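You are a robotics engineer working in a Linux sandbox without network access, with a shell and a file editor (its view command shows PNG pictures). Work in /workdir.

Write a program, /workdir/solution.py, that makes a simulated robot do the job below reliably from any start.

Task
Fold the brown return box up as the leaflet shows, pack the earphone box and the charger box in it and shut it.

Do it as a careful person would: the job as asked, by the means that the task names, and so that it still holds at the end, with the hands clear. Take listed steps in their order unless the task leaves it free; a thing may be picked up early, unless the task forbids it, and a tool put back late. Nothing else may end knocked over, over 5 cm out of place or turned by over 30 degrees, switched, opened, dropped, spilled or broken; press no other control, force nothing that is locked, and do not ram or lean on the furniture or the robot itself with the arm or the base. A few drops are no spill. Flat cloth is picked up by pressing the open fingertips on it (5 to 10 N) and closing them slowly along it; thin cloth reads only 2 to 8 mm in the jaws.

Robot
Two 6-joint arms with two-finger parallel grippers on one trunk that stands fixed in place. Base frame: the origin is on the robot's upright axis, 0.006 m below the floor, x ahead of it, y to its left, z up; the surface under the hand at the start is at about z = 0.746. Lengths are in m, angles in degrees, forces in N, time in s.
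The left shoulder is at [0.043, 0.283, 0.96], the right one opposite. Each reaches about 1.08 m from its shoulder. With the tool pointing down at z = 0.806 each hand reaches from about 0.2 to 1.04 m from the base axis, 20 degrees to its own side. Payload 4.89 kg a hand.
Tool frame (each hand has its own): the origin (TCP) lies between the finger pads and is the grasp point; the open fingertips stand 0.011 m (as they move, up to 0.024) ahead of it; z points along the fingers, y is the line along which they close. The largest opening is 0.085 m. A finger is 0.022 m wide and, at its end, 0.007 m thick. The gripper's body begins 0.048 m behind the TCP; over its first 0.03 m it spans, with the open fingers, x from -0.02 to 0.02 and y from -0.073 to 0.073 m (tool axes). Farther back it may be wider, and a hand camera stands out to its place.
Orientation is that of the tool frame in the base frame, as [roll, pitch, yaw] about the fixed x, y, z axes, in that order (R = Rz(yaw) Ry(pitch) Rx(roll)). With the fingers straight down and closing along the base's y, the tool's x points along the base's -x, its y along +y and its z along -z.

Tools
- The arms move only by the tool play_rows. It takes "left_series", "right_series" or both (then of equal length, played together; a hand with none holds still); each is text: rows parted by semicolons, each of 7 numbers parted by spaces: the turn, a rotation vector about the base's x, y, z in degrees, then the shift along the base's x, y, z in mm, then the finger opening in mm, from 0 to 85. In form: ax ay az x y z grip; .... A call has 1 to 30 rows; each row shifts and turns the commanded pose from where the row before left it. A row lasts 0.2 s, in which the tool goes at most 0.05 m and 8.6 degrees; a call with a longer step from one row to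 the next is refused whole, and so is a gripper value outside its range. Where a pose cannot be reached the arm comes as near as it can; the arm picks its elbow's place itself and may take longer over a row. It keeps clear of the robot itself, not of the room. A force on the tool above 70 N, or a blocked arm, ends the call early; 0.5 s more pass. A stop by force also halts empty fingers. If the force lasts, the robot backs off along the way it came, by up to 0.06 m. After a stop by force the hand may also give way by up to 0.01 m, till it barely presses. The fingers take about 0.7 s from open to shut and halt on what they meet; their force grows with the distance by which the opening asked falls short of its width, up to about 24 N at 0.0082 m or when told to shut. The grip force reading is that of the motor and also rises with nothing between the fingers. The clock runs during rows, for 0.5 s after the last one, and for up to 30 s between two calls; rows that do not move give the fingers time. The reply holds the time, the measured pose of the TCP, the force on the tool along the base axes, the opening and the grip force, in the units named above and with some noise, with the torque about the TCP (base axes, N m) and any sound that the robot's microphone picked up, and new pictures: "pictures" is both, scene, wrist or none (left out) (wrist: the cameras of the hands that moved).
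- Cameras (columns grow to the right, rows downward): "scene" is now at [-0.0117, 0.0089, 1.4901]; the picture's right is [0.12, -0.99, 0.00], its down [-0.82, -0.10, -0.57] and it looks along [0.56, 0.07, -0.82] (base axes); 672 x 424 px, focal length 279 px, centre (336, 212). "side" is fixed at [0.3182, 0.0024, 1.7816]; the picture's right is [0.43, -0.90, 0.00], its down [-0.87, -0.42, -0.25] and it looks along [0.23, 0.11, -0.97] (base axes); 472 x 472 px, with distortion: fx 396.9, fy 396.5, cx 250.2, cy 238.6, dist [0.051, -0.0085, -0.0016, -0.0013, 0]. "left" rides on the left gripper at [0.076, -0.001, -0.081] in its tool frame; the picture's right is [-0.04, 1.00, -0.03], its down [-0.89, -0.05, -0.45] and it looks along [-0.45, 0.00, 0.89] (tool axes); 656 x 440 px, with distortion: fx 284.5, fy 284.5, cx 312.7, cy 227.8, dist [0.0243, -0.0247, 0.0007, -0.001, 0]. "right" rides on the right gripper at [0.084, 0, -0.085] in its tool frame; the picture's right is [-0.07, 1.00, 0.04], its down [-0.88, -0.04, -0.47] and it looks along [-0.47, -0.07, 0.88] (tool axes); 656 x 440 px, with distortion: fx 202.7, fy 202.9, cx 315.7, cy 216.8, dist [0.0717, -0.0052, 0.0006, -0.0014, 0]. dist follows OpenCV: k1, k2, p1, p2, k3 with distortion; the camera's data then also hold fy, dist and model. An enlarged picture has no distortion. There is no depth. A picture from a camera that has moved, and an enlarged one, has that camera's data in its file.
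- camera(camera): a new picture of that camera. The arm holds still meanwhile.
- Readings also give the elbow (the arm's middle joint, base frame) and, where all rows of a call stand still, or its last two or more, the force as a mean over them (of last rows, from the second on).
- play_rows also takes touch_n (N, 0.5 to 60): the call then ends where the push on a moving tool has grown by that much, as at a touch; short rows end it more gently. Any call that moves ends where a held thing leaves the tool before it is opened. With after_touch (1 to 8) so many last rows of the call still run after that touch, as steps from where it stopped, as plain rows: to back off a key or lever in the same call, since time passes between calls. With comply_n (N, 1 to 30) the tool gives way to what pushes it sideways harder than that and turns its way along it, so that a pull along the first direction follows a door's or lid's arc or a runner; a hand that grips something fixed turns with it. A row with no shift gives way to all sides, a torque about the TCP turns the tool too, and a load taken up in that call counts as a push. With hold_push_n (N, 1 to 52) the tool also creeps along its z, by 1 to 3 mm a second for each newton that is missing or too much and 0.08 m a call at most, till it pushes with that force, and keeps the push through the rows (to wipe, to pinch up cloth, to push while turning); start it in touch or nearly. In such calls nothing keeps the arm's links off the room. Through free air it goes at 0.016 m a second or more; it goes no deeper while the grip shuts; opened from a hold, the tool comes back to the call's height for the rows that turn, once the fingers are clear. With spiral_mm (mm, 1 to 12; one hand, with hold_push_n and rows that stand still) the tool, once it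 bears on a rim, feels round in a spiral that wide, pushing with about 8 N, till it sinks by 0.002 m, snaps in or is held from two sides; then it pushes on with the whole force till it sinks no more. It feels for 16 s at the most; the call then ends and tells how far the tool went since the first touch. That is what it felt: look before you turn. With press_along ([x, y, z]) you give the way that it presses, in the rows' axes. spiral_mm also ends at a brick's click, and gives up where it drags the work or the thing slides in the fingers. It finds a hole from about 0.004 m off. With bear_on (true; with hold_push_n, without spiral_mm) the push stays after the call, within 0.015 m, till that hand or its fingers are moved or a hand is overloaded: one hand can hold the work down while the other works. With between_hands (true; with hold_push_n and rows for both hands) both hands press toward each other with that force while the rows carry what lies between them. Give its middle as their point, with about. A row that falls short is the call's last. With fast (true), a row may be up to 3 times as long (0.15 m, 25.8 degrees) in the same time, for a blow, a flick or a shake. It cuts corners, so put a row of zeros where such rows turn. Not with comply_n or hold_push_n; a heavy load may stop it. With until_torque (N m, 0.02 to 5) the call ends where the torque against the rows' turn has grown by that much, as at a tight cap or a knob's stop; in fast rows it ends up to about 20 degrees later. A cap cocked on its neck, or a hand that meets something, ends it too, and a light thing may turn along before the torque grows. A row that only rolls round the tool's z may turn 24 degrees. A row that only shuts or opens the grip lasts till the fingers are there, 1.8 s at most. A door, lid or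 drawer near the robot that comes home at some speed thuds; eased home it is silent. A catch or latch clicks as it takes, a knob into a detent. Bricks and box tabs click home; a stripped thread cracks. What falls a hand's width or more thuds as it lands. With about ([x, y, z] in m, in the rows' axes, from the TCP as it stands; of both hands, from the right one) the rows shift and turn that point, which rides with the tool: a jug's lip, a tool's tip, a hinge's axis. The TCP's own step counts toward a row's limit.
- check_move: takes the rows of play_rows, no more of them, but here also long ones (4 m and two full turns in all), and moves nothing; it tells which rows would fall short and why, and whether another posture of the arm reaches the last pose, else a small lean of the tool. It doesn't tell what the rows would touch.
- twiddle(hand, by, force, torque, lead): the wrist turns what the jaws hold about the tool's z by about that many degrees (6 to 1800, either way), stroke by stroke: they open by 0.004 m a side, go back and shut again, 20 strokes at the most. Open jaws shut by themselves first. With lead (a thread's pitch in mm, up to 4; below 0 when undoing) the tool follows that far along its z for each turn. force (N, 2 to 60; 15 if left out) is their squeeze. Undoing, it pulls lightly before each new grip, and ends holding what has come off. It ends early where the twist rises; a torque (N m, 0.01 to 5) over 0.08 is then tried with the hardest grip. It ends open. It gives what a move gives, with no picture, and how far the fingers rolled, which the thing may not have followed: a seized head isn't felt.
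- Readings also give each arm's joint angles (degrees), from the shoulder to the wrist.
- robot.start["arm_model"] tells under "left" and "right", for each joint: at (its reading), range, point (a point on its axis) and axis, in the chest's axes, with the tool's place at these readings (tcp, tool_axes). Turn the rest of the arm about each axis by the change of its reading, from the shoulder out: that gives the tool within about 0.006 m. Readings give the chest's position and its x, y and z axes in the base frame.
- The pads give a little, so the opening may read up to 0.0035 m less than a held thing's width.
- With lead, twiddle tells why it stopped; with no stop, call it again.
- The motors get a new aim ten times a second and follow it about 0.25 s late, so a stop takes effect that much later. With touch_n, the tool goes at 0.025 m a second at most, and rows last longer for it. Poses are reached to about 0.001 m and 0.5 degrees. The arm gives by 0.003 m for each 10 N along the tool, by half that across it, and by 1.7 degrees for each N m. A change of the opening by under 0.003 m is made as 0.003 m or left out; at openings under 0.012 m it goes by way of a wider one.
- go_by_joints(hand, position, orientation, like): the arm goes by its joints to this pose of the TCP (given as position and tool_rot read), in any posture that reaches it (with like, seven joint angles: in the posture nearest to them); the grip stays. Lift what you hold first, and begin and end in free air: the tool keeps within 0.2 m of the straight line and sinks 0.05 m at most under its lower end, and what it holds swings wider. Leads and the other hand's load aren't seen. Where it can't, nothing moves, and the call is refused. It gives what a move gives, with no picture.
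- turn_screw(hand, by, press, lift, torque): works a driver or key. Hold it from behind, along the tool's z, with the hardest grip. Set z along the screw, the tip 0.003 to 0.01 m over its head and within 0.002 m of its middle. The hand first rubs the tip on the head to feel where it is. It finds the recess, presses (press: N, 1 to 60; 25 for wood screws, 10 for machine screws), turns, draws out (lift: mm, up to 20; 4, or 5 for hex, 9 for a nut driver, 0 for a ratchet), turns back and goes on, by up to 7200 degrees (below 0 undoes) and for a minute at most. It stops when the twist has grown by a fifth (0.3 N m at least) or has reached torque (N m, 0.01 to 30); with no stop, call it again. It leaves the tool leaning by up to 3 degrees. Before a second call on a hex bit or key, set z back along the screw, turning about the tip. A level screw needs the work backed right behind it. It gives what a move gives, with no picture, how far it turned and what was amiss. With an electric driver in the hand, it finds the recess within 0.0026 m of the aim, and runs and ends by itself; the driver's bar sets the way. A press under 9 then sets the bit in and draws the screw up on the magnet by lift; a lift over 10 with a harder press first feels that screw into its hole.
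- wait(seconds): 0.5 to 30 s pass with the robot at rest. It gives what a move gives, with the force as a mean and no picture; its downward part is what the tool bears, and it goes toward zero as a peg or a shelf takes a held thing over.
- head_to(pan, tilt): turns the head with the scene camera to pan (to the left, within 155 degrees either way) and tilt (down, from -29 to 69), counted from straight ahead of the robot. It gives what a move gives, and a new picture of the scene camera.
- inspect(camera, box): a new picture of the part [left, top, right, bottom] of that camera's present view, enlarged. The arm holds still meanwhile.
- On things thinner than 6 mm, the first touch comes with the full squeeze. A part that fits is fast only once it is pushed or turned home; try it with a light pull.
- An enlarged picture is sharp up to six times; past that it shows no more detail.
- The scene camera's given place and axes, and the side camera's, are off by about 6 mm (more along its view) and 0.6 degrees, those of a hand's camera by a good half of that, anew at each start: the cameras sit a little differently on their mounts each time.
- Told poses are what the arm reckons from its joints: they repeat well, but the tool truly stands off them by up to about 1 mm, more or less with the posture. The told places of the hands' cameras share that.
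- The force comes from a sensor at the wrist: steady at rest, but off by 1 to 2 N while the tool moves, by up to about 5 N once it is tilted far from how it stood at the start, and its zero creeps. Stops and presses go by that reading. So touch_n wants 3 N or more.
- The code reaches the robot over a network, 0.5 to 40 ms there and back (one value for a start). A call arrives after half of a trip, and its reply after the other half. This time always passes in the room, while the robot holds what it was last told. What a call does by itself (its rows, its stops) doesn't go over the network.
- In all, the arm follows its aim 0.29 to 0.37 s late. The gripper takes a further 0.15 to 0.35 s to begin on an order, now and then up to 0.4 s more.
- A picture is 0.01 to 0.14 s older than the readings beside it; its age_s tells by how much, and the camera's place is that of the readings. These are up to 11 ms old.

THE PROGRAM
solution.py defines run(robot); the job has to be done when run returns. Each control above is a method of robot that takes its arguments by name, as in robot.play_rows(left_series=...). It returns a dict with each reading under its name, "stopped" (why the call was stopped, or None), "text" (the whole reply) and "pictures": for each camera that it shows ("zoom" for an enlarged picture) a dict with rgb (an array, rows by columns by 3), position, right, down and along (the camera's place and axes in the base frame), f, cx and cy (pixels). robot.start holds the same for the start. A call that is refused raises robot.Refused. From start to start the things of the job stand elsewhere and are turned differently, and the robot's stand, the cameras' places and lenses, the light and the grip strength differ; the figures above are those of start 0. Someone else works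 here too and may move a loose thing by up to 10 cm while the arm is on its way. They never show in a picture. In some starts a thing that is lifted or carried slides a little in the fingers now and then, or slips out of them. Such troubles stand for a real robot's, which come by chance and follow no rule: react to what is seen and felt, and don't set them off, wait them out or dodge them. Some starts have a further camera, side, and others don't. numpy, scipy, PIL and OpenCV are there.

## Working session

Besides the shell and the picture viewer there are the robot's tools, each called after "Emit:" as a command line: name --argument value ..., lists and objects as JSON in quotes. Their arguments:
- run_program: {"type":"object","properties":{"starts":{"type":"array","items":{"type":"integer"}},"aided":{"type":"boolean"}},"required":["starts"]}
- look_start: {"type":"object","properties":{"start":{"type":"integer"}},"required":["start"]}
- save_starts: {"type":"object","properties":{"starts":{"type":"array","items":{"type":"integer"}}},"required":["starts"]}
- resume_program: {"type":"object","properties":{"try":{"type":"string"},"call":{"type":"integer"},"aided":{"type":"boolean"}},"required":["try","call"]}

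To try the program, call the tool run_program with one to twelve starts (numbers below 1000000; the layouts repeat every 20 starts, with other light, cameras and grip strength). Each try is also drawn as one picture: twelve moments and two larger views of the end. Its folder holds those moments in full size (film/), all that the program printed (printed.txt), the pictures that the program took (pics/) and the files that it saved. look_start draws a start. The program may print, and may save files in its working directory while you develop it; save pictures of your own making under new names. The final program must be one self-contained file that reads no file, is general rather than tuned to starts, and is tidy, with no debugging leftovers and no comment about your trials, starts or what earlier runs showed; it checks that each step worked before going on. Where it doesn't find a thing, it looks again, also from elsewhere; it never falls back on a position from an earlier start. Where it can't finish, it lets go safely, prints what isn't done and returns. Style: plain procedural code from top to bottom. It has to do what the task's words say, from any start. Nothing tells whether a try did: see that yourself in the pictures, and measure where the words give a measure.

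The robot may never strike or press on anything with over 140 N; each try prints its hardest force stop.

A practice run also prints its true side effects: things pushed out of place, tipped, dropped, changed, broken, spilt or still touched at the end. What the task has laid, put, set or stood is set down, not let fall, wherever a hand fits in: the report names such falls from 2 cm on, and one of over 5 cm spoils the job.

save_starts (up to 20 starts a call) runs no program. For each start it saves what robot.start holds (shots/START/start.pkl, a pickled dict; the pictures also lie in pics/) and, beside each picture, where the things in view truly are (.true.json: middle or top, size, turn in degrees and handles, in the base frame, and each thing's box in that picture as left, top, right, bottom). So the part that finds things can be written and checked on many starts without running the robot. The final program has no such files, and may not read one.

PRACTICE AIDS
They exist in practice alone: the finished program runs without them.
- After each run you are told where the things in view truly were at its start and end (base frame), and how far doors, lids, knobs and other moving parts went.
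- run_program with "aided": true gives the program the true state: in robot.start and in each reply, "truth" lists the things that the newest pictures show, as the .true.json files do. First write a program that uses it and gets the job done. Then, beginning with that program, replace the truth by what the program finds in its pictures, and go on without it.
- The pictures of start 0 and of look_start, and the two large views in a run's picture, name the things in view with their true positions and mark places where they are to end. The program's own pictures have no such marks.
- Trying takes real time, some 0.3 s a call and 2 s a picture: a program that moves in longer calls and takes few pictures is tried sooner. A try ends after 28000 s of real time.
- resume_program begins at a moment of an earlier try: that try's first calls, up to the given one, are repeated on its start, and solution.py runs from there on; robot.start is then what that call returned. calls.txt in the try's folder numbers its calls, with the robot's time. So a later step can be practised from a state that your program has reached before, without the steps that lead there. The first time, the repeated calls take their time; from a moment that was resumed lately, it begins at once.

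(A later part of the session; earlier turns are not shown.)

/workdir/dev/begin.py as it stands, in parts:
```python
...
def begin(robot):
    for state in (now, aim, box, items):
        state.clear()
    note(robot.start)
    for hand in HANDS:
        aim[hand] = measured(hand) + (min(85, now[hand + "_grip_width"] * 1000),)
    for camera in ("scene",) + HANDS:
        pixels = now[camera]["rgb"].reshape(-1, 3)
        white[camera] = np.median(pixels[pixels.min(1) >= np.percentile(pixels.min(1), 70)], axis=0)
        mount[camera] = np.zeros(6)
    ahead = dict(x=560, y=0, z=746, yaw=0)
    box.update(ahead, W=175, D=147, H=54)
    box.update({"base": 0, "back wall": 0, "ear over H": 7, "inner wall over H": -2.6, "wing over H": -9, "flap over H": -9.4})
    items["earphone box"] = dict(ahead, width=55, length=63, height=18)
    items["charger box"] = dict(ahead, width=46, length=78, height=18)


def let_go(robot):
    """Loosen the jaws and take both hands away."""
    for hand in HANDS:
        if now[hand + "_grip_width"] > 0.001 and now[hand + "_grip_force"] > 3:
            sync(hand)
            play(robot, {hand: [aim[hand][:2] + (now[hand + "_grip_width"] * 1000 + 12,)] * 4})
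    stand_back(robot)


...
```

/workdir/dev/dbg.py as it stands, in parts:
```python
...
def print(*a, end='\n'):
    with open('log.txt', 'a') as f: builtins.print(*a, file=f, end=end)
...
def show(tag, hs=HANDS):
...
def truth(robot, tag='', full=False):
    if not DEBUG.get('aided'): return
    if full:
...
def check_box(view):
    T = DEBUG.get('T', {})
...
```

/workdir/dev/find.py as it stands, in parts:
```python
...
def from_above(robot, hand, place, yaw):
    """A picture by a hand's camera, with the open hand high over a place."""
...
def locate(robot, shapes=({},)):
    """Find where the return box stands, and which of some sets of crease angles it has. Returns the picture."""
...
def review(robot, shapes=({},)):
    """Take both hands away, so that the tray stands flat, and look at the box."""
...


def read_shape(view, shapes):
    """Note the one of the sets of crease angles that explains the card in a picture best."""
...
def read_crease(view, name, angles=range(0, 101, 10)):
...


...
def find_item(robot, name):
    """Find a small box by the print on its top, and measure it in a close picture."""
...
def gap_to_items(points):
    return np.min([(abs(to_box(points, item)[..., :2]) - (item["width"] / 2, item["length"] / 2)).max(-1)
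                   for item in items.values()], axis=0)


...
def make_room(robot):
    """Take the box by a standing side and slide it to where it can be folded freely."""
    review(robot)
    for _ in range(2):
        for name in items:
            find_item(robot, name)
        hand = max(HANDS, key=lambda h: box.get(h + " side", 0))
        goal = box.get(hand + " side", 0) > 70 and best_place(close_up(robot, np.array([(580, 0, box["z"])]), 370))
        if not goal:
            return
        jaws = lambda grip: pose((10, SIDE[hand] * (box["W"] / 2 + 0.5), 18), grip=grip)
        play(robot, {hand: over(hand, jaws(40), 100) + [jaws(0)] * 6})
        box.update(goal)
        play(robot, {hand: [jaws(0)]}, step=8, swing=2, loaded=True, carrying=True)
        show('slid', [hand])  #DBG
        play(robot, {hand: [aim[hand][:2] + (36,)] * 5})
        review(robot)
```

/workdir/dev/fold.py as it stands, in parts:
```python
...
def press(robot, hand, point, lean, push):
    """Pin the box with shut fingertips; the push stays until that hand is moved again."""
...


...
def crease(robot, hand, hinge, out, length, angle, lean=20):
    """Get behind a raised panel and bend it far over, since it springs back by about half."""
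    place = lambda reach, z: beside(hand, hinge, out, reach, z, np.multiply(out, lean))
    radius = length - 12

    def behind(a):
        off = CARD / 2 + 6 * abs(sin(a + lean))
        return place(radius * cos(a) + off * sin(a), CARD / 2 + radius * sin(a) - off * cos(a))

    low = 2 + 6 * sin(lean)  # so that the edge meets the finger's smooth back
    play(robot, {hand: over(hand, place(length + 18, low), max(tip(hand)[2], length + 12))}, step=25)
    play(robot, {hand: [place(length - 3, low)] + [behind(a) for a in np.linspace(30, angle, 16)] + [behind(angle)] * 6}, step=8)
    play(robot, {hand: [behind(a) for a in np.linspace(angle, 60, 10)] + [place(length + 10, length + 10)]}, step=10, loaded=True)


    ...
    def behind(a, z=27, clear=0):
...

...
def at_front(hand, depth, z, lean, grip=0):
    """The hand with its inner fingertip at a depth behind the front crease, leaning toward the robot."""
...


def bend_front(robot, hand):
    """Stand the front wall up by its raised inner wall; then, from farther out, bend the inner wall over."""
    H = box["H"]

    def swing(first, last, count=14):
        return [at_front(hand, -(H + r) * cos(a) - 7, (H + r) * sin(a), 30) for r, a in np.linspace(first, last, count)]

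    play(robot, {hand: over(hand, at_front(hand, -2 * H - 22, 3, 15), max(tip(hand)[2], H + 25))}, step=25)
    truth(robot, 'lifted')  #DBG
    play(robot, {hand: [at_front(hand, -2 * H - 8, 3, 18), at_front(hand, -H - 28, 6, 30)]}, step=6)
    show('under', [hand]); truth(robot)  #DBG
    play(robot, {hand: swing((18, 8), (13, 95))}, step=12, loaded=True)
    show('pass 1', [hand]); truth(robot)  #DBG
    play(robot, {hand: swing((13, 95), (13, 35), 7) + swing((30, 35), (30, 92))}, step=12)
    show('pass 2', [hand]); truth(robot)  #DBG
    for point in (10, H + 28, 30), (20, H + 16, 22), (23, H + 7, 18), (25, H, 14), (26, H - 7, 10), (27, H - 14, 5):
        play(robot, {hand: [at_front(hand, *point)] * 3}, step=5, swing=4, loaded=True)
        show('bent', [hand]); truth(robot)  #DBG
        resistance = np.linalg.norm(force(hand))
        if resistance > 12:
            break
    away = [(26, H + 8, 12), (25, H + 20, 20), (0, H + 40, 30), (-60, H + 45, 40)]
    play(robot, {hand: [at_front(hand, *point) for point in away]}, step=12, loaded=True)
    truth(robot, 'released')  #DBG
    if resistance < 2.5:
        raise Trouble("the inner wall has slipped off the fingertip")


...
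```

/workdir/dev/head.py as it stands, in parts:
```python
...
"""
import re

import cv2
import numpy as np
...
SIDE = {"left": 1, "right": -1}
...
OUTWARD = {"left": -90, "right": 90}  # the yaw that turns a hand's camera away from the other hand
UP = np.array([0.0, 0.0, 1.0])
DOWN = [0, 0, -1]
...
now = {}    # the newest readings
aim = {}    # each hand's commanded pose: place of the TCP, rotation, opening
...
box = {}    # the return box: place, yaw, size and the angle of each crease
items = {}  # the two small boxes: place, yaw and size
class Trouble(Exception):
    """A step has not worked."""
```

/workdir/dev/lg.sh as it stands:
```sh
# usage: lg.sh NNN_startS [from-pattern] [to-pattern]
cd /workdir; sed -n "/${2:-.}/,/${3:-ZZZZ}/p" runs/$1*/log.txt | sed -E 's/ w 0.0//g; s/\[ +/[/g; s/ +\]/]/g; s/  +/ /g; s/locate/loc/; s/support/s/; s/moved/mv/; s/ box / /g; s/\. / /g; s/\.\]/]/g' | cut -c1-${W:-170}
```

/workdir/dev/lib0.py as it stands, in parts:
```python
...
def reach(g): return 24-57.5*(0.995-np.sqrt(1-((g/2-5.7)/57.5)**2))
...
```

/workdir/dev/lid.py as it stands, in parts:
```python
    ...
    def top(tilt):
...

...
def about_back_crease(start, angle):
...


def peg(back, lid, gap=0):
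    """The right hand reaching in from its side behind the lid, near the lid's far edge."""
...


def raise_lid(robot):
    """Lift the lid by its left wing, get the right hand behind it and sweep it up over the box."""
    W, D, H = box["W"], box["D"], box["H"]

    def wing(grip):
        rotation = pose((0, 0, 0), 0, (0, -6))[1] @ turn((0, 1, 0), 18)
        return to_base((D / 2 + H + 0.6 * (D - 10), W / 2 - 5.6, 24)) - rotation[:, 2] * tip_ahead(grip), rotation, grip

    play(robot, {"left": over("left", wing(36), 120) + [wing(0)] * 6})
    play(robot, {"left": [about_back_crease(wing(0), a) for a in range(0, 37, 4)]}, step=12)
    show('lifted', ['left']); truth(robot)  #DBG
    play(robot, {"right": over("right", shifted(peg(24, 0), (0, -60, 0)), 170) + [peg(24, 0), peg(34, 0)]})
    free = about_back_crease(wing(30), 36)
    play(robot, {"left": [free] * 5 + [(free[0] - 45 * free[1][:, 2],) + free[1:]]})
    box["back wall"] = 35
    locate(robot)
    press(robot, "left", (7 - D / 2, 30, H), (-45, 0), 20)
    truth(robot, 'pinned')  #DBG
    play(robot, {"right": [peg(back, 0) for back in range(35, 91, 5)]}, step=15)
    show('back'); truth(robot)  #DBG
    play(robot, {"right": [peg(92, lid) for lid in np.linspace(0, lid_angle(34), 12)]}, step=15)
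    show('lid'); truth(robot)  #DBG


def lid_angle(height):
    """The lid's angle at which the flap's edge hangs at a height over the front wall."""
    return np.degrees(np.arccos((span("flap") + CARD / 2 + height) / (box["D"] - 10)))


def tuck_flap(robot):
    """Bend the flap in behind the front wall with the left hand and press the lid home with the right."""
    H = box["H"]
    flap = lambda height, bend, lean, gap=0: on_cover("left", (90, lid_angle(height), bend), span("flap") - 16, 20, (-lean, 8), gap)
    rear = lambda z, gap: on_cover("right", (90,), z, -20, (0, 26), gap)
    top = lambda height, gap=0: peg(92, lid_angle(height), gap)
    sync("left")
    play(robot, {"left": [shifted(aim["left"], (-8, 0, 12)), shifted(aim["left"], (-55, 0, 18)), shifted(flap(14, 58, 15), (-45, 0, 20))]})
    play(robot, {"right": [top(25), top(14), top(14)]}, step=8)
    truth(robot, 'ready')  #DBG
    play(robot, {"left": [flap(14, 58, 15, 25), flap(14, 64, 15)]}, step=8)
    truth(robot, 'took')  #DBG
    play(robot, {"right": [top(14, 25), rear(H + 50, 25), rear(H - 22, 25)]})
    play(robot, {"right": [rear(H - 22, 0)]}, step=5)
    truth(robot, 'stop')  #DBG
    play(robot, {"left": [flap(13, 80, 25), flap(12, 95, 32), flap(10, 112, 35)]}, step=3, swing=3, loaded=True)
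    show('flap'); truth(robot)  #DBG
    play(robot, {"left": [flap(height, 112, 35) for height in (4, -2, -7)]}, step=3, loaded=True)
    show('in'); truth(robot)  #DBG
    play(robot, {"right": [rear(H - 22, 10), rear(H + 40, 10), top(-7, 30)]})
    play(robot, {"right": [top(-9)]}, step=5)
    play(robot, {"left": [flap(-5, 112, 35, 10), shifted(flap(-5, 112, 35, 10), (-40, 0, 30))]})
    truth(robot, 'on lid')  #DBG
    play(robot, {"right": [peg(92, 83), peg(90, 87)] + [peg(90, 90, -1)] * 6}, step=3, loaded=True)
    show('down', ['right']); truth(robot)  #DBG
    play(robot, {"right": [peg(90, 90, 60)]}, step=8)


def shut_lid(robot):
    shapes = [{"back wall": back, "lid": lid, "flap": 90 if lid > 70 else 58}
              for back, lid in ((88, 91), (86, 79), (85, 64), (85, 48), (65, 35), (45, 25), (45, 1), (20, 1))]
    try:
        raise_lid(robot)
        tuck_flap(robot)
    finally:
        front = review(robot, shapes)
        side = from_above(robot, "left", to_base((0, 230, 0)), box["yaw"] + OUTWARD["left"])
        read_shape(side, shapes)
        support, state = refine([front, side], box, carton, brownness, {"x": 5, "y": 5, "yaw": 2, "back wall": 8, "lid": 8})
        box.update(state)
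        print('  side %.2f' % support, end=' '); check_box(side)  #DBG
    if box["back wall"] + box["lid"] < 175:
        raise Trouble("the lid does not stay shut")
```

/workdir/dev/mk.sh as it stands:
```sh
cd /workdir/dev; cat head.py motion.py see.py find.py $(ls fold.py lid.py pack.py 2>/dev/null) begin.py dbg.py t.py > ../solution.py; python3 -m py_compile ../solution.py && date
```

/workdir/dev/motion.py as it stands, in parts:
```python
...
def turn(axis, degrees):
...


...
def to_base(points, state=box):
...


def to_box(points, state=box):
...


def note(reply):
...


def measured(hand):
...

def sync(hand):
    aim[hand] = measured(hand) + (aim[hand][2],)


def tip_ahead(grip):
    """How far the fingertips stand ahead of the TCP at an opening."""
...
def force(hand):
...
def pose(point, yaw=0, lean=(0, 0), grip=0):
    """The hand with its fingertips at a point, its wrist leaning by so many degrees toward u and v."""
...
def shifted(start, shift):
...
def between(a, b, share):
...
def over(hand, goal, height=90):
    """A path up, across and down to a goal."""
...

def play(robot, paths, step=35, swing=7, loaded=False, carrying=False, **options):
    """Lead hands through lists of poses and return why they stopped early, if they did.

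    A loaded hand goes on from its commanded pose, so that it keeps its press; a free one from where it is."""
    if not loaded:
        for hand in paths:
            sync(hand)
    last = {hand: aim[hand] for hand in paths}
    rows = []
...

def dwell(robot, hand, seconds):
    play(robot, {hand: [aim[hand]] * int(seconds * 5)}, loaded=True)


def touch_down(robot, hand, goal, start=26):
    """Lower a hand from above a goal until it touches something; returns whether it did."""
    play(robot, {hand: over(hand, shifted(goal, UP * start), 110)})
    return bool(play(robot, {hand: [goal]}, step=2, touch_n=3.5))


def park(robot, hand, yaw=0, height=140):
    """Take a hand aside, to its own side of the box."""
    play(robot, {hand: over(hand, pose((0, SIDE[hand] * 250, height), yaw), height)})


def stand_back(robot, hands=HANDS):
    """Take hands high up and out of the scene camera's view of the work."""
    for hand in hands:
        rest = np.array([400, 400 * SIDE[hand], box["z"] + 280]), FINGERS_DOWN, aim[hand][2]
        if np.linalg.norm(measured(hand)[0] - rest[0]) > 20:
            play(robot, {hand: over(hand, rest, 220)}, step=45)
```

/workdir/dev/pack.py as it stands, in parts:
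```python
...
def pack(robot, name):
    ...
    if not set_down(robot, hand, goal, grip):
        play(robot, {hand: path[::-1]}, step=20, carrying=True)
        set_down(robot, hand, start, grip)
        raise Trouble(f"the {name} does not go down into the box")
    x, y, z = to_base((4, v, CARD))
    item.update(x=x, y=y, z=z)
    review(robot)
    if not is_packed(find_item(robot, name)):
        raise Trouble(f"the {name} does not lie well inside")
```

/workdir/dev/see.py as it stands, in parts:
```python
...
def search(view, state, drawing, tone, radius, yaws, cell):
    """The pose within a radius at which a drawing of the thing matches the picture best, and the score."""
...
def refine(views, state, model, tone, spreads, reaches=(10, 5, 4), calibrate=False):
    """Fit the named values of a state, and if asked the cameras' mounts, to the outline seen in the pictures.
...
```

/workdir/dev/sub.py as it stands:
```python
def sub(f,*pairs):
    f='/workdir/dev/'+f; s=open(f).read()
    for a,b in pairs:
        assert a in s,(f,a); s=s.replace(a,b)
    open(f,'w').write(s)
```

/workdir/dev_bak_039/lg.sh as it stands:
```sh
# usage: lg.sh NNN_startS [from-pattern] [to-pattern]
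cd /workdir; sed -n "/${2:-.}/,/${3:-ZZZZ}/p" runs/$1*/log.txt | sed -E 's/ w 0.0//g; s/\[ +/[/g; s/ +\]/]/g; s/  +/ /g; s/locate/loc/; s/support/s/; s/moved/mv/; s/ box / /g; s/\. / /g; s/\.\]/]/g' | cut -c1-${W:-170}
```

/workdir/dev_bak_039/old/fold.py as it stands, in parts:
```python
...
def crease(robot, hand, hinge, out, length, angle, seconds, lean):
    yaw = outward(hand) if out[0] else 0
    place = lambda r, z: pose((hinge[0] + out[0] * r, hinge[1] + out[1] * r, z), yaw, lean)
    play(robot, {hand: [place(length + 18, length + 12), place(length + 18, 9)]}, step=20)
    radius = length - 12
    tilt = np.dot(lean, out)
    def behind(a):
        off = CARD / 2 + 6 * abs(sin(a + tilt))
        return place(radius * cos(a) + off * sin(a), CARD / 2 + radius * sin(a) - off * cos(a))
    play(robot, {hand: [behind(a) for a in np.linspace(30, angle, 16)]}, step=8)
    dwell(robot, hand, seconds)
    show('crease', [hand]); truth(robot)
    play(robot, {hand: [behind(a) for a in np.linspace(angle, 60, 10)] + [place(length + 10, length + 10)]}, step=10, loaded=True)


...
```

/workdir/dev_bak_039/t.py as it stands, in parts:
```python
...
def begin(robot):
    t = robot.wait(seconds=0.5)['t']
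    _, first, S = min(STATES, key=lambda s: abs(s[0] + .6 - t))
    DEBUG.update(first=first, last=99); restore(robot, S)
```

```bash
cd /workdir && python3 - <<'E'
import sys; sys.path.insert(0,'dev')
from sub import sub
s=open('dev/fold.py').read()
a=s.index('    for point in (10, H + 28, 30)'); b=s.index('    away = [(26')
s=s[:a]+'''    for _ in range(3):  # the inner wall may catch on the ears until its creases have softened
        for point in (7, H + 29, 30), (16, H + 19, 22), (20, H + 9, 18), (23, H + 1, 14), (25, H - 7, 10), (26, H - 16, 5):
            play(robot, {hand: [at_front(hand, *point)] * 3}, step=5, swing=4, loaded=True)
            show('bent', [hand]); truth(robot)  #DBG
            resistance = np.linalg.norm(force(hand))
            if resistance > 13:
                break
        else:
            break
'''+s[b:]
open('dev/fold.py','w').write(s)
sub('fold.py',('swing((30, 35), (30, 92))','swing((31, 35), (31, 92))'),
('''[behind(a) for a in np.linspace(30, angle, 16)] + [behind(angle)] * 6}, step=8)
''','''[behind(a) for a in np.linspace(30, angle, 16)]}, step=8)
    dwell(robot, hand, 9)
'''))
s=open('dev/lid.py').read()
a=s.index('def raise_lid'); b=s.index('def lid_angle')
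s=s[:a]+'''def lift_lid(robot):
    """Lift the lying lid by its left wing and get the right hand under it."""
    W, D, H = box["W"], box["D"], box["H"]

    def wing(grip):
        rotation = pose((0, 0, 0), 0, (0, -6))[1] @ turn((0, 1, 0), 18)
        return to_base((D / 2 + H + 0.6 * (D - 10), W / 2 - 6.5, 24)) - rotation[:, 2] * tip_ahead(grip), rotation, grip

    back = box["back wall"]
    play(robot, {"left": over("left", about_back_crease(wing(36), back), 150) + [about_back_crease(wing(0), back)] * 6})
    play(robot, {"left": [about_back_crease(wing(0), a) for a in np.linspace(back, 36, 10)]}, step=12)
    show('lifted', ['left']); truth(robot)  #DBG
    if now["left_grip_width"] < 0.001:
        raise Trouble("the lid's wing is not between the fingers")
    play(robot, {"right": over("right", shifted(peg(24, 0), (0, -60, 0)), 170) + [peg(24, 0), peg(34, 0)]})
    free = about_back_crease(wing(30), 36)
    play(robot, {"left": [free] * 5 + [(free[0] - 45 * free[1][:, 2],) + free[1:]]})
    locate(robot, [{"back wall": 33}])


def raise_lid(robot):
    """Pin the front wall with the left hand and sweep the lid up over the box with the right."""
    if box["back wall"] < 36:
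        lift_lid(robot)
    else:
        play(robot, {"right": over("right", peg(box["back wall"], box["lid"], 20), 240)})
    press(robot, "left", (7 - box["D"] / 2, 30, box["H"]), (-45, 0), 20)
    truth(robot, 'pinned')  #DBG
    first, last = (box["back wall"], box["lid"]), (92, lid_angle(34))
    upright = (90, box["lid"] / 2)
    play(robot, {"right": [peg(*angles) for angles in (*np.linspace(first, upright, 12), *np.linspace(upright, last, 12))]}, step=15)
    show('lid'); truth(robot)  #DBG


'''+s[b:]
open('dev/lid.py','w').write(s)
sub('lid.py',('''    play(robot, {"left": [flap(height, 112, 35) for height in (4, -2, -7)]}, step=3, loaded=True)
    show('in'); truth(robot)  #DBG
    play(robot, {"right": [rear(H - 22, 10), rear(H + 40, 10), top(-7, 30)]})
    play(robot, {"right": [top(-9)]}, step=5)
    play(robot, {"left": [flap(-5, 112, 35, 10), shifted(flap(-5, 112, 35, 10), (-40, 0, 30))]})
''','''    play(robot, {"left": [flap(2, 112, 35), flap(-5, 112, 35), on_wall(8, 8)]}, step=3, loaded=True)
    play(robot, {"left": [aim["left"]] * 5}, loaded=True, hold_push_n=14, bear_on=True, press_along=DOWN)
    show('in'); truth(robot)  #DBG
    play(robot, {"right": [rear(H - 22, 10), rear(H + 40, 10), top(-10, 30)]})
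    play(robot, {"right": [top(-18)]}, step=5)
    show('over'); truth(robot)  #DBG
    play(robot, {"left": [on_wall(5, 11), on_wall(-8, 14), on_wall(-50, 45)]}, step=8)
'''),
('''    top = lambda height, gap=0: peg(92, lid_angle(height), gap)
''','''    top = lambda height, gap=0: peg(92, lid_angle(height), gap)
    on_wall = lambda depth, height: pose((depth - box["D"] / 2, 20, H + height), OUTWARD["left"], (-40, 5))
    rest = min(box["flap"], 58)
'''),('shifted(flap(14, 58, 15), (-45, 0, 20))','shifted(flap(14, rest, 15), (-45, 0, 20))'),
('[flap(14, 58, 15, 25), flap(14, 64, 15)]}, step=8)','[flap(14, rest, 15, 25)] + [flap(14, bend, 15) for bend in np.linspace(rest, 64, 4)]}, step=8)'))
sub('begin.py',('"back wall": 0, "ear','"back wall": 0, "lid": 0, "ear'))
s=open('dev/lid.py').read()
a=s.index('def shut_lid(robot):')
s=s[:a]+'''def review_lid(robot):
    """See how back wall, lid and flap stand, which takes a look from the side as well."""
    cover = lambda *angles: dict(zip(("back wall", "lid", "flap"), angles))
    shapes = [cover(88, 91, 88), cover(86, 79, 95), cover(85, 60, 50), cover(68, 50, 50), cover(50, 50, 30), cover(50, 35, 58),
              cover(46, 15, 58), cover(42, 1, 58), cover(25, 1, 58), cover(10, 1, 58)]
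    front = review(robot, shapes)
    side = from_above(robot, "left", to_base((40, 230, 0)), box["yaw"] + OUTWARD["left"])
    if box["back wall"] > 80:
        read_shape(side, shapes[:3])
    if box["lid"] < 70:
        read_crease(side, "flap", range(10, 71, 10))
    support, state = refine([front, side], box, carton, brownness, {"x": 5, "y": 5, "yaw": 2, "back wall": 8, "lid": 8, "flap": 8})
    box.update(state)
    print('  side %.2f' % support, end=' '); check_box(side)  #DBG
    stand_back(robot)


def shut_lid(robot):
    try:
        raise_lid(robot)
        tuck_flap(robot)
    finally:
        review_lid(robot)
    if box["back wall"] + box["lid"] < 173:
        raise Trouble("the lid does not stay shut")
'''
open('dev/lid.py','w').write(s)
E
cp runs/040_start3/step9.pkl runs/040_start3/step8b.pkl; python3 dev/res.py 040_start3:9; sed -i 's/STATES.append((1021.9, 10,/STATES.append((1021.9, 9,/; s/DEBUG.update(first=first, last=99); restore(robot, S)/DEBUG.update(first=first, last=99); restore(robot, S); review_lid(robot)/' dev/t.py; sh dev/mk.sh
```

```text
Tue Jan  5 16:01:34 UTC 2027
040_start3 call 444
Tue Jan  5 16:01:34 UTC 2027
```

Emit:
resume_program --try "040_start3" --call 444 --aided true

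```text
start 3: the program crashed; ended at 1964 s after 1036 calls; force stops 1, the hardest at 75 N; side effects: none; picture: runs/041_start3/film.png
truly, at the start (base frame, m): brown return box middle [0.443, -0.049, 0.746], turned -118.0 degrees; earphone box middle [0.479, 0.231, 0.753], turned 74.0 degrees; brown return box inside top [0.445, -0.05, 0.748], turned -118.0 degrees; charger box middle [0.388, -0.266, 0.754], turned 51.0 degrees; leaflet middle [0.869, 0.286, 0.878], turned -94.0 degrees; brown return box right lid wing middle [0.577, -0.245, 0.746], turned to 0.0 degrees (shut 90.0, open 0.0); brown return box right back ear middle [0.478, -0.205, 0.746], turned to 0.0 degrees (shut 90.0, open 0.0); brown return box lid middle [0.626, -0.147, 0.746], turned to 0.0 degrees (shut 90.0, open 0.0); brown return box left side middle [0.501, 0.058, 0.746], turned to -0.0 degrees (shut 90.0, open 0.0); brown return box lid flap middle [0.711, -0.192, 0.746], turned to 0.0 degrees (shut 90.0, open 0.0); brown return box left back ear middle [0.592, 0.009, 0.746], turned to 0.0 degrees (shut 90.0, open 0.0); brown return box back wall middle [0.537, -0.099, 0.746], turned to -0.0 degrees (shut 90.0, open 0.0); brown return box left front ear middle [0.407, 0.108, 0.746], turned to -0.0 degrees (shut 90.0, open 0.0); brown return box right side middle [0.386, -0.156, 0.746], turned to -0.0 degrees (shut 90.0, open 0.0); teal t-shirt middle [0.596, -0.601, 0.785], its own corners (two of the hem, then the upper outer ends) [[0.585, -0.567, 0.75], [0.57, -0.59, 0.75], [0.611, -0.675, 0.75], [0.532, -0.499, 0.75]], the middle of its top edge [0.627, -0.548, 0.752], 19% lying open; brown return box left lid wing middle [0.681, -0.051, 0.746], turned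 to 0.0 degrees (shut 90.0, open 0.0)
truly, at the end (base frame, m): brown return box middle [0.391, 0.014, 0.746], turned -134.0 degrees; earphone box middle [0.426, 0.039, 0.756], turned 50.0 degrees; brown return box inside top [0.392, 0.012, 0.748], turned -134.0 degrees; charger box middle [0.378, -0.02, 0.757], turned 50.0 degrees; green plug middle [0.51, 0.534, 0.75], turned -113.0 degrees; green lead middle [0.405, 0.6, 0.747]; brown return box right lid wing middle [0.382, -0.1, 0.859], turned to 92.8 degrees (shut 90.0, open 0.0); green plug middle [0.544, 0.591, 0.75], turned -106.0 degrees; teal t-shirt middle [0.596, -0.601, 0.785], its own corners (two of the hem, then the upper outer ends) [[0.585, -0.567, 0.75], [0.57, -0.59, 0.75], [0.611, -0.675, 0.75], [0.532, -0.499, 0.75]], the middle of its top edge [0.627, -0.548, 0.752], 19% lying open; returns basket middle [0.591, -0.595, 0.767], turned -92.0 degrees; brown return box lid flap middle [0.431, -0.025, 0.946], turned to 37.8 degrees (shut 90.0, open 0.0); brown return box lid middle [0.458, -0.051, 0.861], turned to 53.1 degrees (shut 90.0, open 0.0); brown return box right back ear middle [0.401, -0.085, 0.775], turned to 87.3 degrees (shut 90.0, open 0.0); brown return box wall top middle [0.337, 0.066, 0.802], turned to 87.8 degrees (shut 90.0, open 0.0); brown return box left side middle [0.456, 0.081, 0.774], turned to 89.2 degrees (shut 90.0, open 0.0); black plug middle [0.524, 0.685, 0.749], turned -92.0 degrees
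truly, parts that move: brown return box right lid wing turns from 90 (shut) to 0 (open) degrees: 0 at the start, 0 to 172 on the way, 92.8 at the end; brown return box right back ear turns from 90 (shut) to 0 (open) degrees: 0 at the start, -75.7 to 161.9 on the way, 87.3 at the end; brown return box lid turns from 90 (shut) to 0 (open) degrees: 0 at the start, -0.7 to 90.8 on the way, 53.1 at the end; brown return box left side turns from 90 (shut) to 0 (open) degrees: -0 at the start, -0 to 159.9 on the way, 89.2 at the end; brown return box lid flap turns from 90 (shut) to 0 (open) degrees: 0 at the start, 0 to 111.9 on the way, 37.8 at the end; brown return box left back ear turns from 90 (shut) to 0 (open) degrees: 0 at the start, -74.2 to 161.2 on the way, 86.9 at the end; brown return box back wall turns from 90 (shut) to 0 (open) degrees: -0 at the start, -1.1 to 90.4 on the way, 51.8 at the end; brown return box left front ear turns from 90 (shut) to 0 (open) degrees: -0 at the start, -74.5 to 155.1 on the way, 89.6 at the end
un_module_as_main
  File "<frozen runpy>", line 88, in _run_code
  File "solution.py", line 1151, in run
    trouble = attempt(robot, step)
  File "solution.py", line 1138, in attempt
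    step(robot)
    ~~~~^^^^^^^
  File "solution.py", line 1018, in shut_lid
    raise_lid(robot)
    ~~~~~~~~~^^^^^^^
  File "solution.py", line 954, in raise_lid
    press(robot, "left", (7 - box["D"] / 2, 30, box["H"]), (-45, 0), 20)
    ~~~~~^^^^^^^^^^^^^^^^^^^^^^^^^^^^^^^^^^^^^^^^^^^^^^^^^^^^^^^^^^^^^^^
  File "solution.py", line 602, in press
    if not touch_down(robot, hand, pose(point - 3 * UP, OUTWARD[hand], lean), 36) or tip(hand)[2] > point[2] + 13:
           ~~~~~~~~~~^^^^^^^^^^^^^^^^^^^^^^^^^^^^^^^^^^^^^^^^^^^^^^^^^^^^^^^^^^^^
  File "solution.py", line 170, in touch_down
    play(robot, {hand: over(hand, shifted(goal, UP * start), 110)})
    ~~~~^^^^^^^^^^^^^^^^^^^^^^^^^^^^^^^^^^^^^^^^^^^^^^^^^^^^^^^^^^^
  File "solution.py", line 159, in play
    return play(robot, paths, carrying=carrying, **options)
  File "solution.py", line 159, in play
    return play(robot, paths, carrying=carrying, **options)
  File "solution.py", line 159, in play
    return play(robot, paths, carrying=carrying, **options)
  [Previous line repeated 982 more times]
  File "solution.py", line 147, in play
    reply = note(robot.play_rows(**series, **options))
                 ~~~~~~~~~~~~~~~^^^^^^^^^^^^^^^^^^^^^
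           ~~~~~~~~~~~~^^
    got = json.load(f)
    return loads(fp.read(),
        cls=cls, object_hook=object_hook,
        parse_float=parse_float, parse_int=parse_int,
        parse_constant=parse_constant, object_pairs_hook=object_pairs_hook, **kw)
    return _default_decoder.decode(s)
           ~~~~~~~~~~~~~~~~~~~~~~~^^^
    obj, end = self.raw_decode(s, idx=_w(s, 0).end())
               ~~~~~~~~~~~~~~~^^^^^^^^^^^^^^^^^^^^^^^
RecursionError: maximum recursion depth exceeded
```

```bash
cd /workdir && W=210 sh dev/lg.sh 041_start3 | sed -E 's/ ls=.*f=/ f=/' | head -50
```

```text
 loc 25 0.67/0.71 0.68/0.72 0.67/0.68 0.77/0.71 0.88/1.00 0.78/0.43 0.60/0.36 0.59/0.40 0.60/0.28 0.66/0.55 mv [-0.2 0.1] -0.1 => T [0.9 -0.2 -0.4] 0 0 lf=27 llw=94 rbe=88 rlw=94 rs=89 | est bw=50 ls=89 rs=89 f
 shape {'flap': np.float64(27.036865223156134)} [0 -42 -12 -19 -231 -548 -844 -1114]
 side 0.98 => T [0.7 -0.2 -0.4] 0 0 bw=51 fw=90 iw=91 l=53 lbe=87 lfe=90 f=28 l=53
 T pinned [0.7 -0.2 -0.4] 0 0 
 STOPPED t=1055 stopped in row 25 (right hand): the force on the tool passed its limit at 75 N (the readings are from after the stop); the commanded pose is now the measured one
lid t=1055 | l [-81.2 32.8 61.4] err [-7.6 2.5 -0.2] F [-0.9 -1.9 1.2] | r [5.6 -73.6 157.1] err [0 0 0] F [-1.2 1.1 1.7]
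 T [-54.5 -0.1 -0.4] -22 0 l=55
 T ready [-75.7 12 -0.4] -27 0 bw=59 l=60
 T took [-82.1 27.5 -0.4] -36 0 bw=45 l=64 lf=86
 T stop [-82.2 28.5 -0.4] -36 0 l=52 lf=38
flap t=1069 | l [-64.9 21 84.7] err [-0.4 1.1 -0.2] F [-0.4 -1.9 1.9] | r [93.4 20.2 36] err [1 0.2 0.7] F [0 1 0.2]
 T [-82.2 28.5 -0.4] -36 0 
in t=1073 | l [-71.2 20.6 51.1] err [-1 0.6 -12.9] F [-0.2 -2 2] | r [93.4 20.2 36] err [1 0.2 0.7] F [-0.2 1 0.1]
 T [-82.2 28.5 -0.4] -36 0 
over t=1078 | l [-71.3 21 36.1] err [-1.2 1.1 -27.9] F [-0.3 -2.1 1.7] | r [-32.5 -67.7 83.6] err [-0.3 0.4 0.1] F [-0.4 0.5 0.7]
 T [-83.3 29.4 -0.4] -36 0 bw=58 l=61
 T on lid [-83.3 29.4 -0.4] -36 0 
down t=1085 | r [-32.8 -68.3 61.9] err [0.3 -0.2 0.2] F [-0.2 0.2 0.9]
 T [-90 36.9 -0.4] -39 0 
 loc 25 0.60/0.08 0.60/0.09 0.59/0.07 0.65/0.09 0.57/0.09 loc 120 0.66/0.56 0.69/0.54 0.76/0.55 0.80/0.62 0.80/1.00 0.72/0.63 0.62/0.26 0.56/0.18 0.59/0.10 0.64/0.10 mv [-90.7 38.4] -38.6 => T [0.8 -0 -0.4] -0 
 shape {'flap': np.float64(36.30077340777849)} [0 -166 -126 -4 -88 -338 -611 -840]
 side 0.96 => T [0.7 0 -0.4] -0 0 bw=52 | est bw=52 f=36 l=54
TROUBLE the lid does not stay shut
 T [0.7 0 -0.4] -0 0 
 TEXT t=1120 left hand out of reach, approached as far as the arm can: row 17 (row 17: the arm would meet the robot's body; short by 0.016 m and 6.0 degrees)
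 TEXT t=1122 left hand out of reach, approached as far as the arm can: row 1 (row 1: the arm would meet the robot's body; short by 0.017 m and 7.0 degrees)
 TEXT t=1122 left hand out of reach, approached as far as the arm can: row 1 (row 1: the arm would meet the robot's body; short by 0.017 m and 7.0 degrees)
 TEXT t=1123 left hand out of reach, approached as far as the arm can: row 1 (row 1: the arm would meet the robot's body; short by 0.017 m and 7.0 degrees)
 TEXT t=1124 left hand out of reach, approached as far as the arm can: row 1 (row 1: the arm would meet the robot's body; short by 0.017 m and 7.0 degrees)
 TEXT t=1125 left hand out of reach, approached as far as the arm can: row 1 (row 1: the arm would meet the robot's body; short by 0.017 m and 7.0 degrees)
 TEXT t=1126 left hand out of reach, approached as far as the arm can: row 1 (row 1: the arm would meet the robot's body; short by 0.017 m and 7.0 degrees)
 TEXT t=1127 left hand out of reach, approached as far as the arm can: row 1 (row 1: the arm would meet the robot's body; short by 0.017 m and 7.0 degrees)
 TEXT t=1127 left hand out of reach, approached as far as the arm can: row 1 (row 1: the arm would meet the robot's body; short by 0.017 m and 7.0 degrees)
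 TEXT t=1128 left hand out of reach, approached as far as the arm can: row 1 (row 1: the arm would meet the robot's body; short by 0.017 m and 7.0 degrees)
 TEXT t=1129 left hand out of reach, approached as far as the arm can: row 1 (row 1: the arm would meet the robot's body; short by 0.017 m and 7.0 degrees)
 TEXT t=1130 left hand out of reach, approached as far as the arm can: row 1 (row 1: the arm would meet the robot's body; short by 0.017 m and 7.0 degrees)
 TEXT t=1131 left hand out of reach, approached as far as the arm can: row 1 (row 1: the arm would meet the robot's body; short by 0.017 m and 7.0 degrees)
 TEXT t=1132 left hand out of reach, approached as far as the arm can: row 1 (row 1: the arm would meet the robot's body; short by 0.017 m and 7.0 degrees)
 TEXT t=1132 left hand out of reach, approached as far as the arm can: row 1 (row 1: the arm would meet the robot's body; short by 0.017 m and 7.0 degrees)
 TEXT t=1133 left hand out of reach, approached as far as the arm can: row 1 (row 1: the arm would meet the robot's body; short by 0.017 m and 7.0 degrees)
 TEXT t=1134 left hand out of reach, approached as far as the arm can: row 1 (row 1: the arm would meet the robot's body; short by 0.017 m and 7.0 degrees)
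 TEXT t=1135 left hand out of reach, approached as far as the arm can: row 1 (row 1: the arm would meet the robot's body; short by 0.017 m and 7.0 degrees)
 TEXT t=1136 left hand out of reach, approached as far as the arm can: row 1 (row 1: the arm would meet the robot's body; short by 0.017 m and 7.0 degrees)
 TEXT t=1137 left hand out of reach, approached as far as the arm can: row 1 (row 1: the arm would meet the robot's body; short by 0.017 m and 7.0 degrees)
 TEXT t=1138 left hand out of reach, approached as far as the arm can: row 1 (row 1: the arm would meet the robot's body; short by 0.017 m and 7.0 degrees)
 TEXT t=1138 left hand out of reach, approached as far as the arm can: row 1 (row 1: the arm would meet the robot's body; short by 0.017 m and 7.0 degrees)
 TEXT t=1139 left hand out of reach, approached as far as the arm can: row 1 (row 1: the arm would meet the robot's body; short by 0.017 m and 7.0 degrees)
 TEXT t=1140 left hand out of reach, approached as far as the arm can: row 1 (row 1: the arm would meet the robot's body; short by 0.017 m and 7.0 degrees)
 TEXT t=1141 left hand out of reach, approached as far as the arm can: row 1 (row 1: the arm would meet the robot's body; short by 0.017 m and 7.0 degrees)
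 TEXT t=1142 left hand out of reach, approached as far as the arm can: row 1 (row 1: the arm would meet the robot's body; short by 0.017 m and 7.0 degrees)
```

```bash
cd /workdir && python3 - <<'E'
import sys; sys.path.insert(0,'dev')
from sub import sub
s=open('dev/motion.py').read()
a=s.index('def play('); b=s.index('def dwell')
s=s[:a]+'''def rows_to(last, goal, step, swing):
    """Even steps from one pose of each hand to the next."""
    count = 1 + int(max(max(np.linalg.norm(goal[hand][0] - last[hand][0]) / step,
                            np.degrees(Rotation.from_matrix(goal[hand][1] @ last[hand][1].T).magnitude()) / swing)
                        for hand in goal))
    return [{hand: between(last[hand], goal[hand], (k + 1) / count) for hand in goal} for k in range(count)]


def row_text(last, goal):
    swing = Rotation.from_matrix(goal[1] @ last[1].T).as_rotvec(degrees=True)
    return " ".join("%.3f" % x for x in (*swing, *(goal[0] - last[0]), np.clip(goal[2], 0, 85)))


def play(robot, paths, step=35, swing=7, loaded=False, carrying=False, **options):
    """Lead hands through lists of poses. Returns whether a touch, or the loss of what is carried, ended the move.

    A loaded hand goes on from its commanded pose, so that it keeps its press; a free one from where it is."""
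    if not loaded:
        sync(*paths)
    goals = [{hand: path[min(i, len(path) - 1)] for hand, path in paths.items()} for i in range(max(map(len, paths.values())))]
    rows = [row for last, goal in zip([aim] + goals, goals) for row in rows_to(last, goal, step, swing)]
    while rows:
        catch_up = rows_to(aim, rows[0], 48, 8.55)[:-1]
        batch = (catch_up + rows)[:30]
        series = {hand + "_series": "; ".join(row_text(a[hand], b[hand]) for a, b in zip([aim] + batch, batch)) for hand in paths}
        reply = note(robot.play_rows(**series, **options))
        aim.update(batch[-1])
        short = re.search(r"out of reach.*?row (\\d+)", reply["text"])
        lost = re.search(r"row (\\d+).*left the tool", reply["stopped"] or "")
        if short or reply["stopped"]:
            sync(*paths)
        if reply["stopped"] and (carrying if lost else "touch_n" in options):
            return True
        if reply["stopped"] and not lost:
            raise Trouble("a hand has run into something")
        done = int((short or lost).group(1)) if short or lost else len(batch)
        if short and any(np.linalg.norm(batch[done - 1][hand][0] - aim[hand][0]) > 20 for hand in paths):
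            raise Trouble("a place is out of reach")
        rows = rows[max(1, done - len(catch_up)):]
    return False


'''+s[b:]
a=s.index('def park('); b=s.index('def stand_back')
s=s[:a]+s[b:]
open('dev/motion.py','w').write(s)
sub('motion.py',('''def sync(hand):
    aim[hand] = measured(hand) + (aim[hand][2],)''','''def sync(*hands):
    for hand in hands:
        aim[hand] = measured(hand) + (aim[hand][2],)'''),
('return bool(play(robot, {hand: [goal]}, step=2, touch_n=3.5))','return play(robot, {hand: [goal]}, step=2, touch_n=3.5)'),
('''    """Take hands high up and out of the scene camera's view of the work."""
    for hand in hands:
''','''    """Let go, and take hands high up and out of the scene camera's view of the work."""
    for hand in hands:
        if aim[hand][2] < now[hand + "_grip_width"] * 1000 - 1.5:
            sync(hand)
            play(robot, {hand: [aim[hand][:2] + (now[hand + "_grip_width"] * 1000 + 25,)] * 5})
    for hand in hands:
'''))
s=open('dev/begin.py').read()
a=s.index('def let_go'); b=s.index('STEPS')
s=s[:a]+s[b:]
s=s.replace('''            let_go(robot)
''','''            with suppress(Trouble, robot.Refused):
                stand_back(robot)
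''')
open('dev/begin.py','w').write(s)
sub('head.py',('import re\n','import re\nfrom contextlib import suppress\n'))
sub('lid.py',('''        play(robot, {"right": over("right", peg(box["back wall"], box["lid"], 20), 240)})
''','''        behind = [shifted(peg(box["back wall"] + a, box["lid"]), -7 * UP) for a in (-9, 0, 4)]
        play(robot, {"right": over("right", behind[0], 240) + behind})
        box["back wall"] += 9
'''),('upright = (90, box["lid"] / 2)','upright = (90, box["lid"])'),
('(92, lid_angle(34))','(92, max(box["lid"], lid_angle(34)))'),
('''def shut_lid(robot):
''','''def shut_lid(robot):
    make_room(robot)
'''))
sub('find.py',('''    return np.min([(abs(to_box(points, item)[..., :2]) - (item["width"] / 2, item["length"] / 2)).max(-1)
                   for item in items.values()], axis=0)''','''    return np.min([(abs(to_box(points, item)[..., :2]) - (item["width"] / 2, item["length"] / 2)).max(-1)
                   for item in items.values() if not item["packed"]], axis=0, initial=100)'''),
('''        for name in items:
            find_item(robot, name)
''','''        for name in items:
            if not items[name]["packed"]:
                find_item(robot, name)
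'''),('pose((10, SIDE[hand]','pose((-5, SIDE[hand]'))
sub('begin.py',('length=63, height=18)','length=63, height=18, packed=False)'),('length=78, height=18)','length=78, height=18, packed=False)'))
sub('pack.py',('''        raise Trouble(f"the {name} does not lie well inside")
''','''        raise Trouble(f"the {name} does not lie well inside")
    items[name]["packed"] = True
'''))
E
sed -i 's/restore(robot, S); review_lid(robot)/restore(robot, S); [i.update(packed=True) for i in items.values()]; review_lid(robot)/' dev/t.py; sh dev/mk.sh; grep -h "STOPPED" runs/0[2-4]*/log.txt | sed -E 's/t=[0-9]+ //; s/[0-9]+/N/g' | sort | uniq -c | cut -c1-220
```

```text
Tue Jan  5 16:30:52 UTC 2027
      2    STOPPED stopped in row N (left hand): the force on the tool passed its limit at N N (the readings are from after the stop); the commanded pose is now the measured one
     23    STOPPED stopped in row N (left hand): the held thing left the tool; the commanded pose is now the measured one
      3    STOPPED stopped in row N (right hand): the force on the tool passed its limit at N N (the readings are from after the stop); the commanded pose is now the measured one
      3    STOPPED stopped in row N (right hand): the held thing left the tool; the commanded pose is now the measured one
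      1   lock N N   STOPPED stopped in row N (left hand): the held thing left the tool; the commanded pose is now the measured one
```

Emit:
resume_program --try "040_start3" --call 444 --aided true

```text
start 3: the program ran to its end; ended at 1396 s after 178 calls; force stops 0; side effects: none; picture: runs/042_start3/film.png
truly, at the start (base frame, m): brown return box middle [0.443, -0.049, 0.746], turned -118.0 degrees; earphone box middle [0.479, 0.231, 0.753], turned 74.0 degrees; brown return box inside top [0.445, -0.05, 0.748], turned -118.0 degrees; charger box middle [0.388, -0.266, 0.754], turned 51.0 degrees; leaflet middle [0.869, 0.286, 0.878], turned -94.0 degrees; brown return box right lid wing middle [0.577, -0.245, 0.746], turned to 0.0 degrees (shut 90.0, open 0.0); brown return box right back ear middle [0.478, -0.205, 0.746], turned to 0.0 degrees (shut 90.0, open 0.0); brown return box lid middle [0.626, -0.147, 0.746], turned to 0.0 degrees (shut 90.0, open 0.0); brown return box left side middle [0.501, 0.058, 0.746], turned to -0.0 degrees (shut 90.0, open 0.0); brown return box lid flap middle [0.711, -0.192, 0.746], turned to 0.0 degrees (shut 90.0, open 0.0); brown return box left back ear middle [0.592, 0.009, 0.746], turned to 0.0 degrees (shut 90.0, open 0.0); brown return box back wall middle [0.537, -0.099, 0.746], turned to -0.0 degrees (shut 90.0, open 0.0); brown return box left front ear middle [0.407, 0.108, 0.746], turned to -0.0 degrees (shut 90.0, open 0.0); brown return box right side middle [0.386, -0.156, 0.746], turned to -0.0 degrees (shut 90.0, open 0.0); teal t-shirt middle [0.596, -0.601, 0.785], its own corners (two of the hem, then the upper outer ends) [[0.585, -0.567, 0.75], [0.57, -0.59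, 0.75], [0.611, -0.675, 0.75], [0.532, -0.499, 0.75]], the middle of its top edge [0.627, -0.548, 0.752], 19% lying open; brown return box left lid wing middle [0.681, -0.051, 0.746], turned to 0.0 degrees (shut 90.0, open 0.0)
truly, at the end (base frame, m): brown return box middle [0.38, 0.06, 0.746], turned -129.0 degrees; earphone box middle [0.41, 0.079, 0.756], turned 64.0 degrees; brown return box inside top [0.381, 0.058, 0.748], turned -129.0 degrees; charger box middle [0.369, 0.004, 0.757], turned 64.0 degrees; green plug middle [0.51, 0.534, 0.75], turned -113.0 degrees; green lead middle [0.405, 0.6, 0.747]; green plug middle [0.544, 0.591, 0.75], turned -106.0 degrees; brown return box left side middle [0.438, 0.132, 0.774], turned to 89.9 degrees (shut 90.0, open 0.0); brown return box left lid wing middle [0.493, 0.083, 0.859], turned to 86.8 degrees (shut 90.0, open 0.0); teal t-shirt middle [0.596, -0.601, 0.785], its own corners (two of the hem, then the upper outer ends) [[0.585, -0.567, 0.75], [0.57, -0.59, 0.75], [0.611, -0.675, 0.75], [0.532, -0.499, 0.75]], the middle of its top edge [0.627, -0.548, 0.752], 19% lying open; brown return box wall top middle [0.321, 0.107, 0.802], turned to 88.8 degrees (shut 90.0, open 0.0); brown return box right lid wing middle [0.38, -0.056, 0.859], turned to 88.1 degrees (shut 90.0, open 0.0); returns basket middle [0.591, -0.595, 0.767], turned -92.0 degrees; brown return box lid flap middle [0.425, 0.023, 0.946], turned to 37.4 degrees (shut 90.0, open 0.0); brown return box front wall middle [0.319, 0.109, 0.774], turned to 89.5 degrees (shut 90.0, open 0.0); brown return box inner wall middle [0.324, 0.104, 0.775], turned to 90.5 degrees (shut 90.0, open 0.0)
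truly, parts that move: brown return box right lid wing turns from 90 (shut) to 0 (open) degrees: 0 at the start, 0 to 94.1 on the way, 88.1 at the end; brown return box right back ear turns from 90 (shut) to 0 (open) degrees: 0 at the start, 0 to 106.8 on the way, 87.3 at the end; brown return box lid turns from 90 (shut) to 0 (open) degrees: 0 at the start, 0 to 67.2 on the way, 53 at the end; brown return box left side turns from 90 (shut) to 0 (open) degrees: -0 at the start, -0 to 90 on the way, 89.9 at the end; brown return box lid flap turns from 90 (shut) to 0 (open) degrees: 0 at the start, 0 to 56.1 on the way, 37.4 at the end; brown return box left back ear turns from 90 (shut) to 0 (open) degrees: 0 at the start, 0 to 106.8 on the way, 87.3 at the end; brown return box back wall turns from 90 (shut) to 0 (open) degrees: -0 at the start, -0 to 58.9 on the way, 51.5 at the end; brown return box left front ear turns from 90 (shut) to 0 (open) degrees: -0 at the start, -0 to -0 on the way, -0 at the end
```

```bash
cd /workdir && W=170 sh dev/lg.sh 042_start3 | sed -E 's/ ls=.*f=/ f=/' | grep -v -E "loc 25|shape" | head -42
```

```text
 side 0.99 => T [0.7 -0.1 -0.4] 0 0 bw=51 fw=90 iw=91 l=53 lbe=87 f=29 l=53
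room: cost 4 at 477 -32 -5 -> 0 at 480 -10 0
 T pinned [1 -0.2 -0.4] 0 0 bw=54
lid t=1056 | l [-72.1 29.6 45.9] err [-0.3 -0.2 -15.4] F [0.6 -0.1 19.6] | r [-11.7 -68.4 126.4] err [1.3 -0.4 2.2] F [3.7 1 4.6]
 T [-51.4 1.2 -0.4] -19 0 l=56 lbe=97 rbe=97
 T ready [-83.2 9.4 -0.4] -19 0 bw=59 l=60 lbe=87 rbe=88
 T took [-85.1 30.3 -0.4] -37 0 bw=40 l=66 lf=51
 T stop [-85.1 30.3 -0.4] -37 0 bw=45 l=52 lf=38
flap t=1070 | l [-65.1 20.4 85] err [-0.7 0.5 0.1] F [0 -1.5 1.2] | r [92.6 19.6 35.2] err [0.3 -0.5 -0.1] F [-0.4 1 0.4]
 T [-85.1 30.3 -0.4] -37 0 
in t=1074 | l [-70.7 20.5 50.8] err [-0.6 0.6 -13.2] F [-0.1 -2.4 2] | r [92.6 19.6 35.2] err [0.3 -0.5 -0.1] F [-0.4 0.9 0.4]
 T [-85.1 30.3 -0.4] -37 0 
over t=1079 | l [-70.9 20.5 35.7] err [-0.8 0.6 -28.3] F [-0.4 -1.6 1.9] | r [-32.6 -67.8 83.7] err [-0.4 0.2 0.1] F [-0.3 0.6 1.4]
 T [-85 29.3 -0.4] -38 0 bw=57 l=59
 T on lid [-85 29.3 -0.4] -38 0 
down t=1085 | r [-32.6 -68.3 61.6] err [0.6 -0.3 -0.2] F [-0.2 0.1 0.7]
 T [-90.6 35.8 -0.4] -39 0 
 side 0.95 => T [0.9 -0.6 -0.4] 0 0 bw=52 | est bw=52 f=35 l=53
TROUBLE the lid does not stay shut
 T [0.9 -0.6 -0.4] 0 0 
room: cost 643 at 389 13 -44 -> 0 at 460 0 0
slid t=1124 | l [-4.4 93 17.8] err [0.6 -0.6 -0.2] F [-0.9 -0.6 0.2] w 2.7
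room: cost 0 at 471 0 0 -> 0 at 470 0 0
 T pinned [1.2 0.2 0.6] 0 0 bw=45 l=50
lid t=1151 | l [-73.3 28.6 43] err [0.1 -0.6 -18.6] F [-0.3 -0.4 18.2] | r [-9.6 -68.6 130] err [3.3 -0.6 5.8] F [6.5 0.5 13.7]
 T [-44.8 -1.8 -0.4] -20 0 l=57 lbe=107 rbe=107 rlw=92
 T ready [-81.8 8.2 -0.4] -20 0 bw=59 l=60 lbe=88 rbe=88
 T took [-85.8 29.2 -0.4] -37 0 bw=40 l=67 lf=56
 T stop [-85.8 29.2 -0.4] -37 0 bw=45 l=52 lf=38
flap t=1165 | l [-64.3 20.7 86] err [0.4 0.6 1.3] F [-0.8 -1.3 1.5] | r [92.1 20 35.5] err [-0.3 -0 0.2] F [-0.2 1.2 0.2]
 T [-85.8 29.2 -0.4] -37 0 
in t=1169 | l [-69.9 19.8 48.1] err [0.3 -0.2 -15.9] F [-0.6 -2 1.6] | r [92.1 20 35.5] err [-0.3 -0 0.2] F [-0.1 1.1 -0.1]
 T [-85.8 29.2 -0.4] -37 0 
over t=1174 | l [-70.2 20.5 33.5] err [-0 0.5 -30.4] F [-0.5 -1.5 1.9] | r [-31.5 -67.9 83.9] err [0.6 0.4 0.4] F [-0 0.6 1.5]
 T [-85.8 29.2 -0.4] -37 0 bw=56 l=58
 T on lid [-85.8 29.2 -0.4] -37 0 
down t=1180 | r [-33 -68 62.2] err [0.1 0.3 0.5] F [-0.1 0.6 1]
 T [-90.9 36.2 -0.4] -39 0 bw=58
 side 0.96 => T [0.7 -0.4 -0.4] -0 0 bw=52 l=53 | est bw=51 f=35 l=54
TROUBLE the lid does not stay shut
 T [0.7 -0.4 -0.4] -0 0 
room: cost 606 at 379 36 -39 -> 1 at 460 10 0
```

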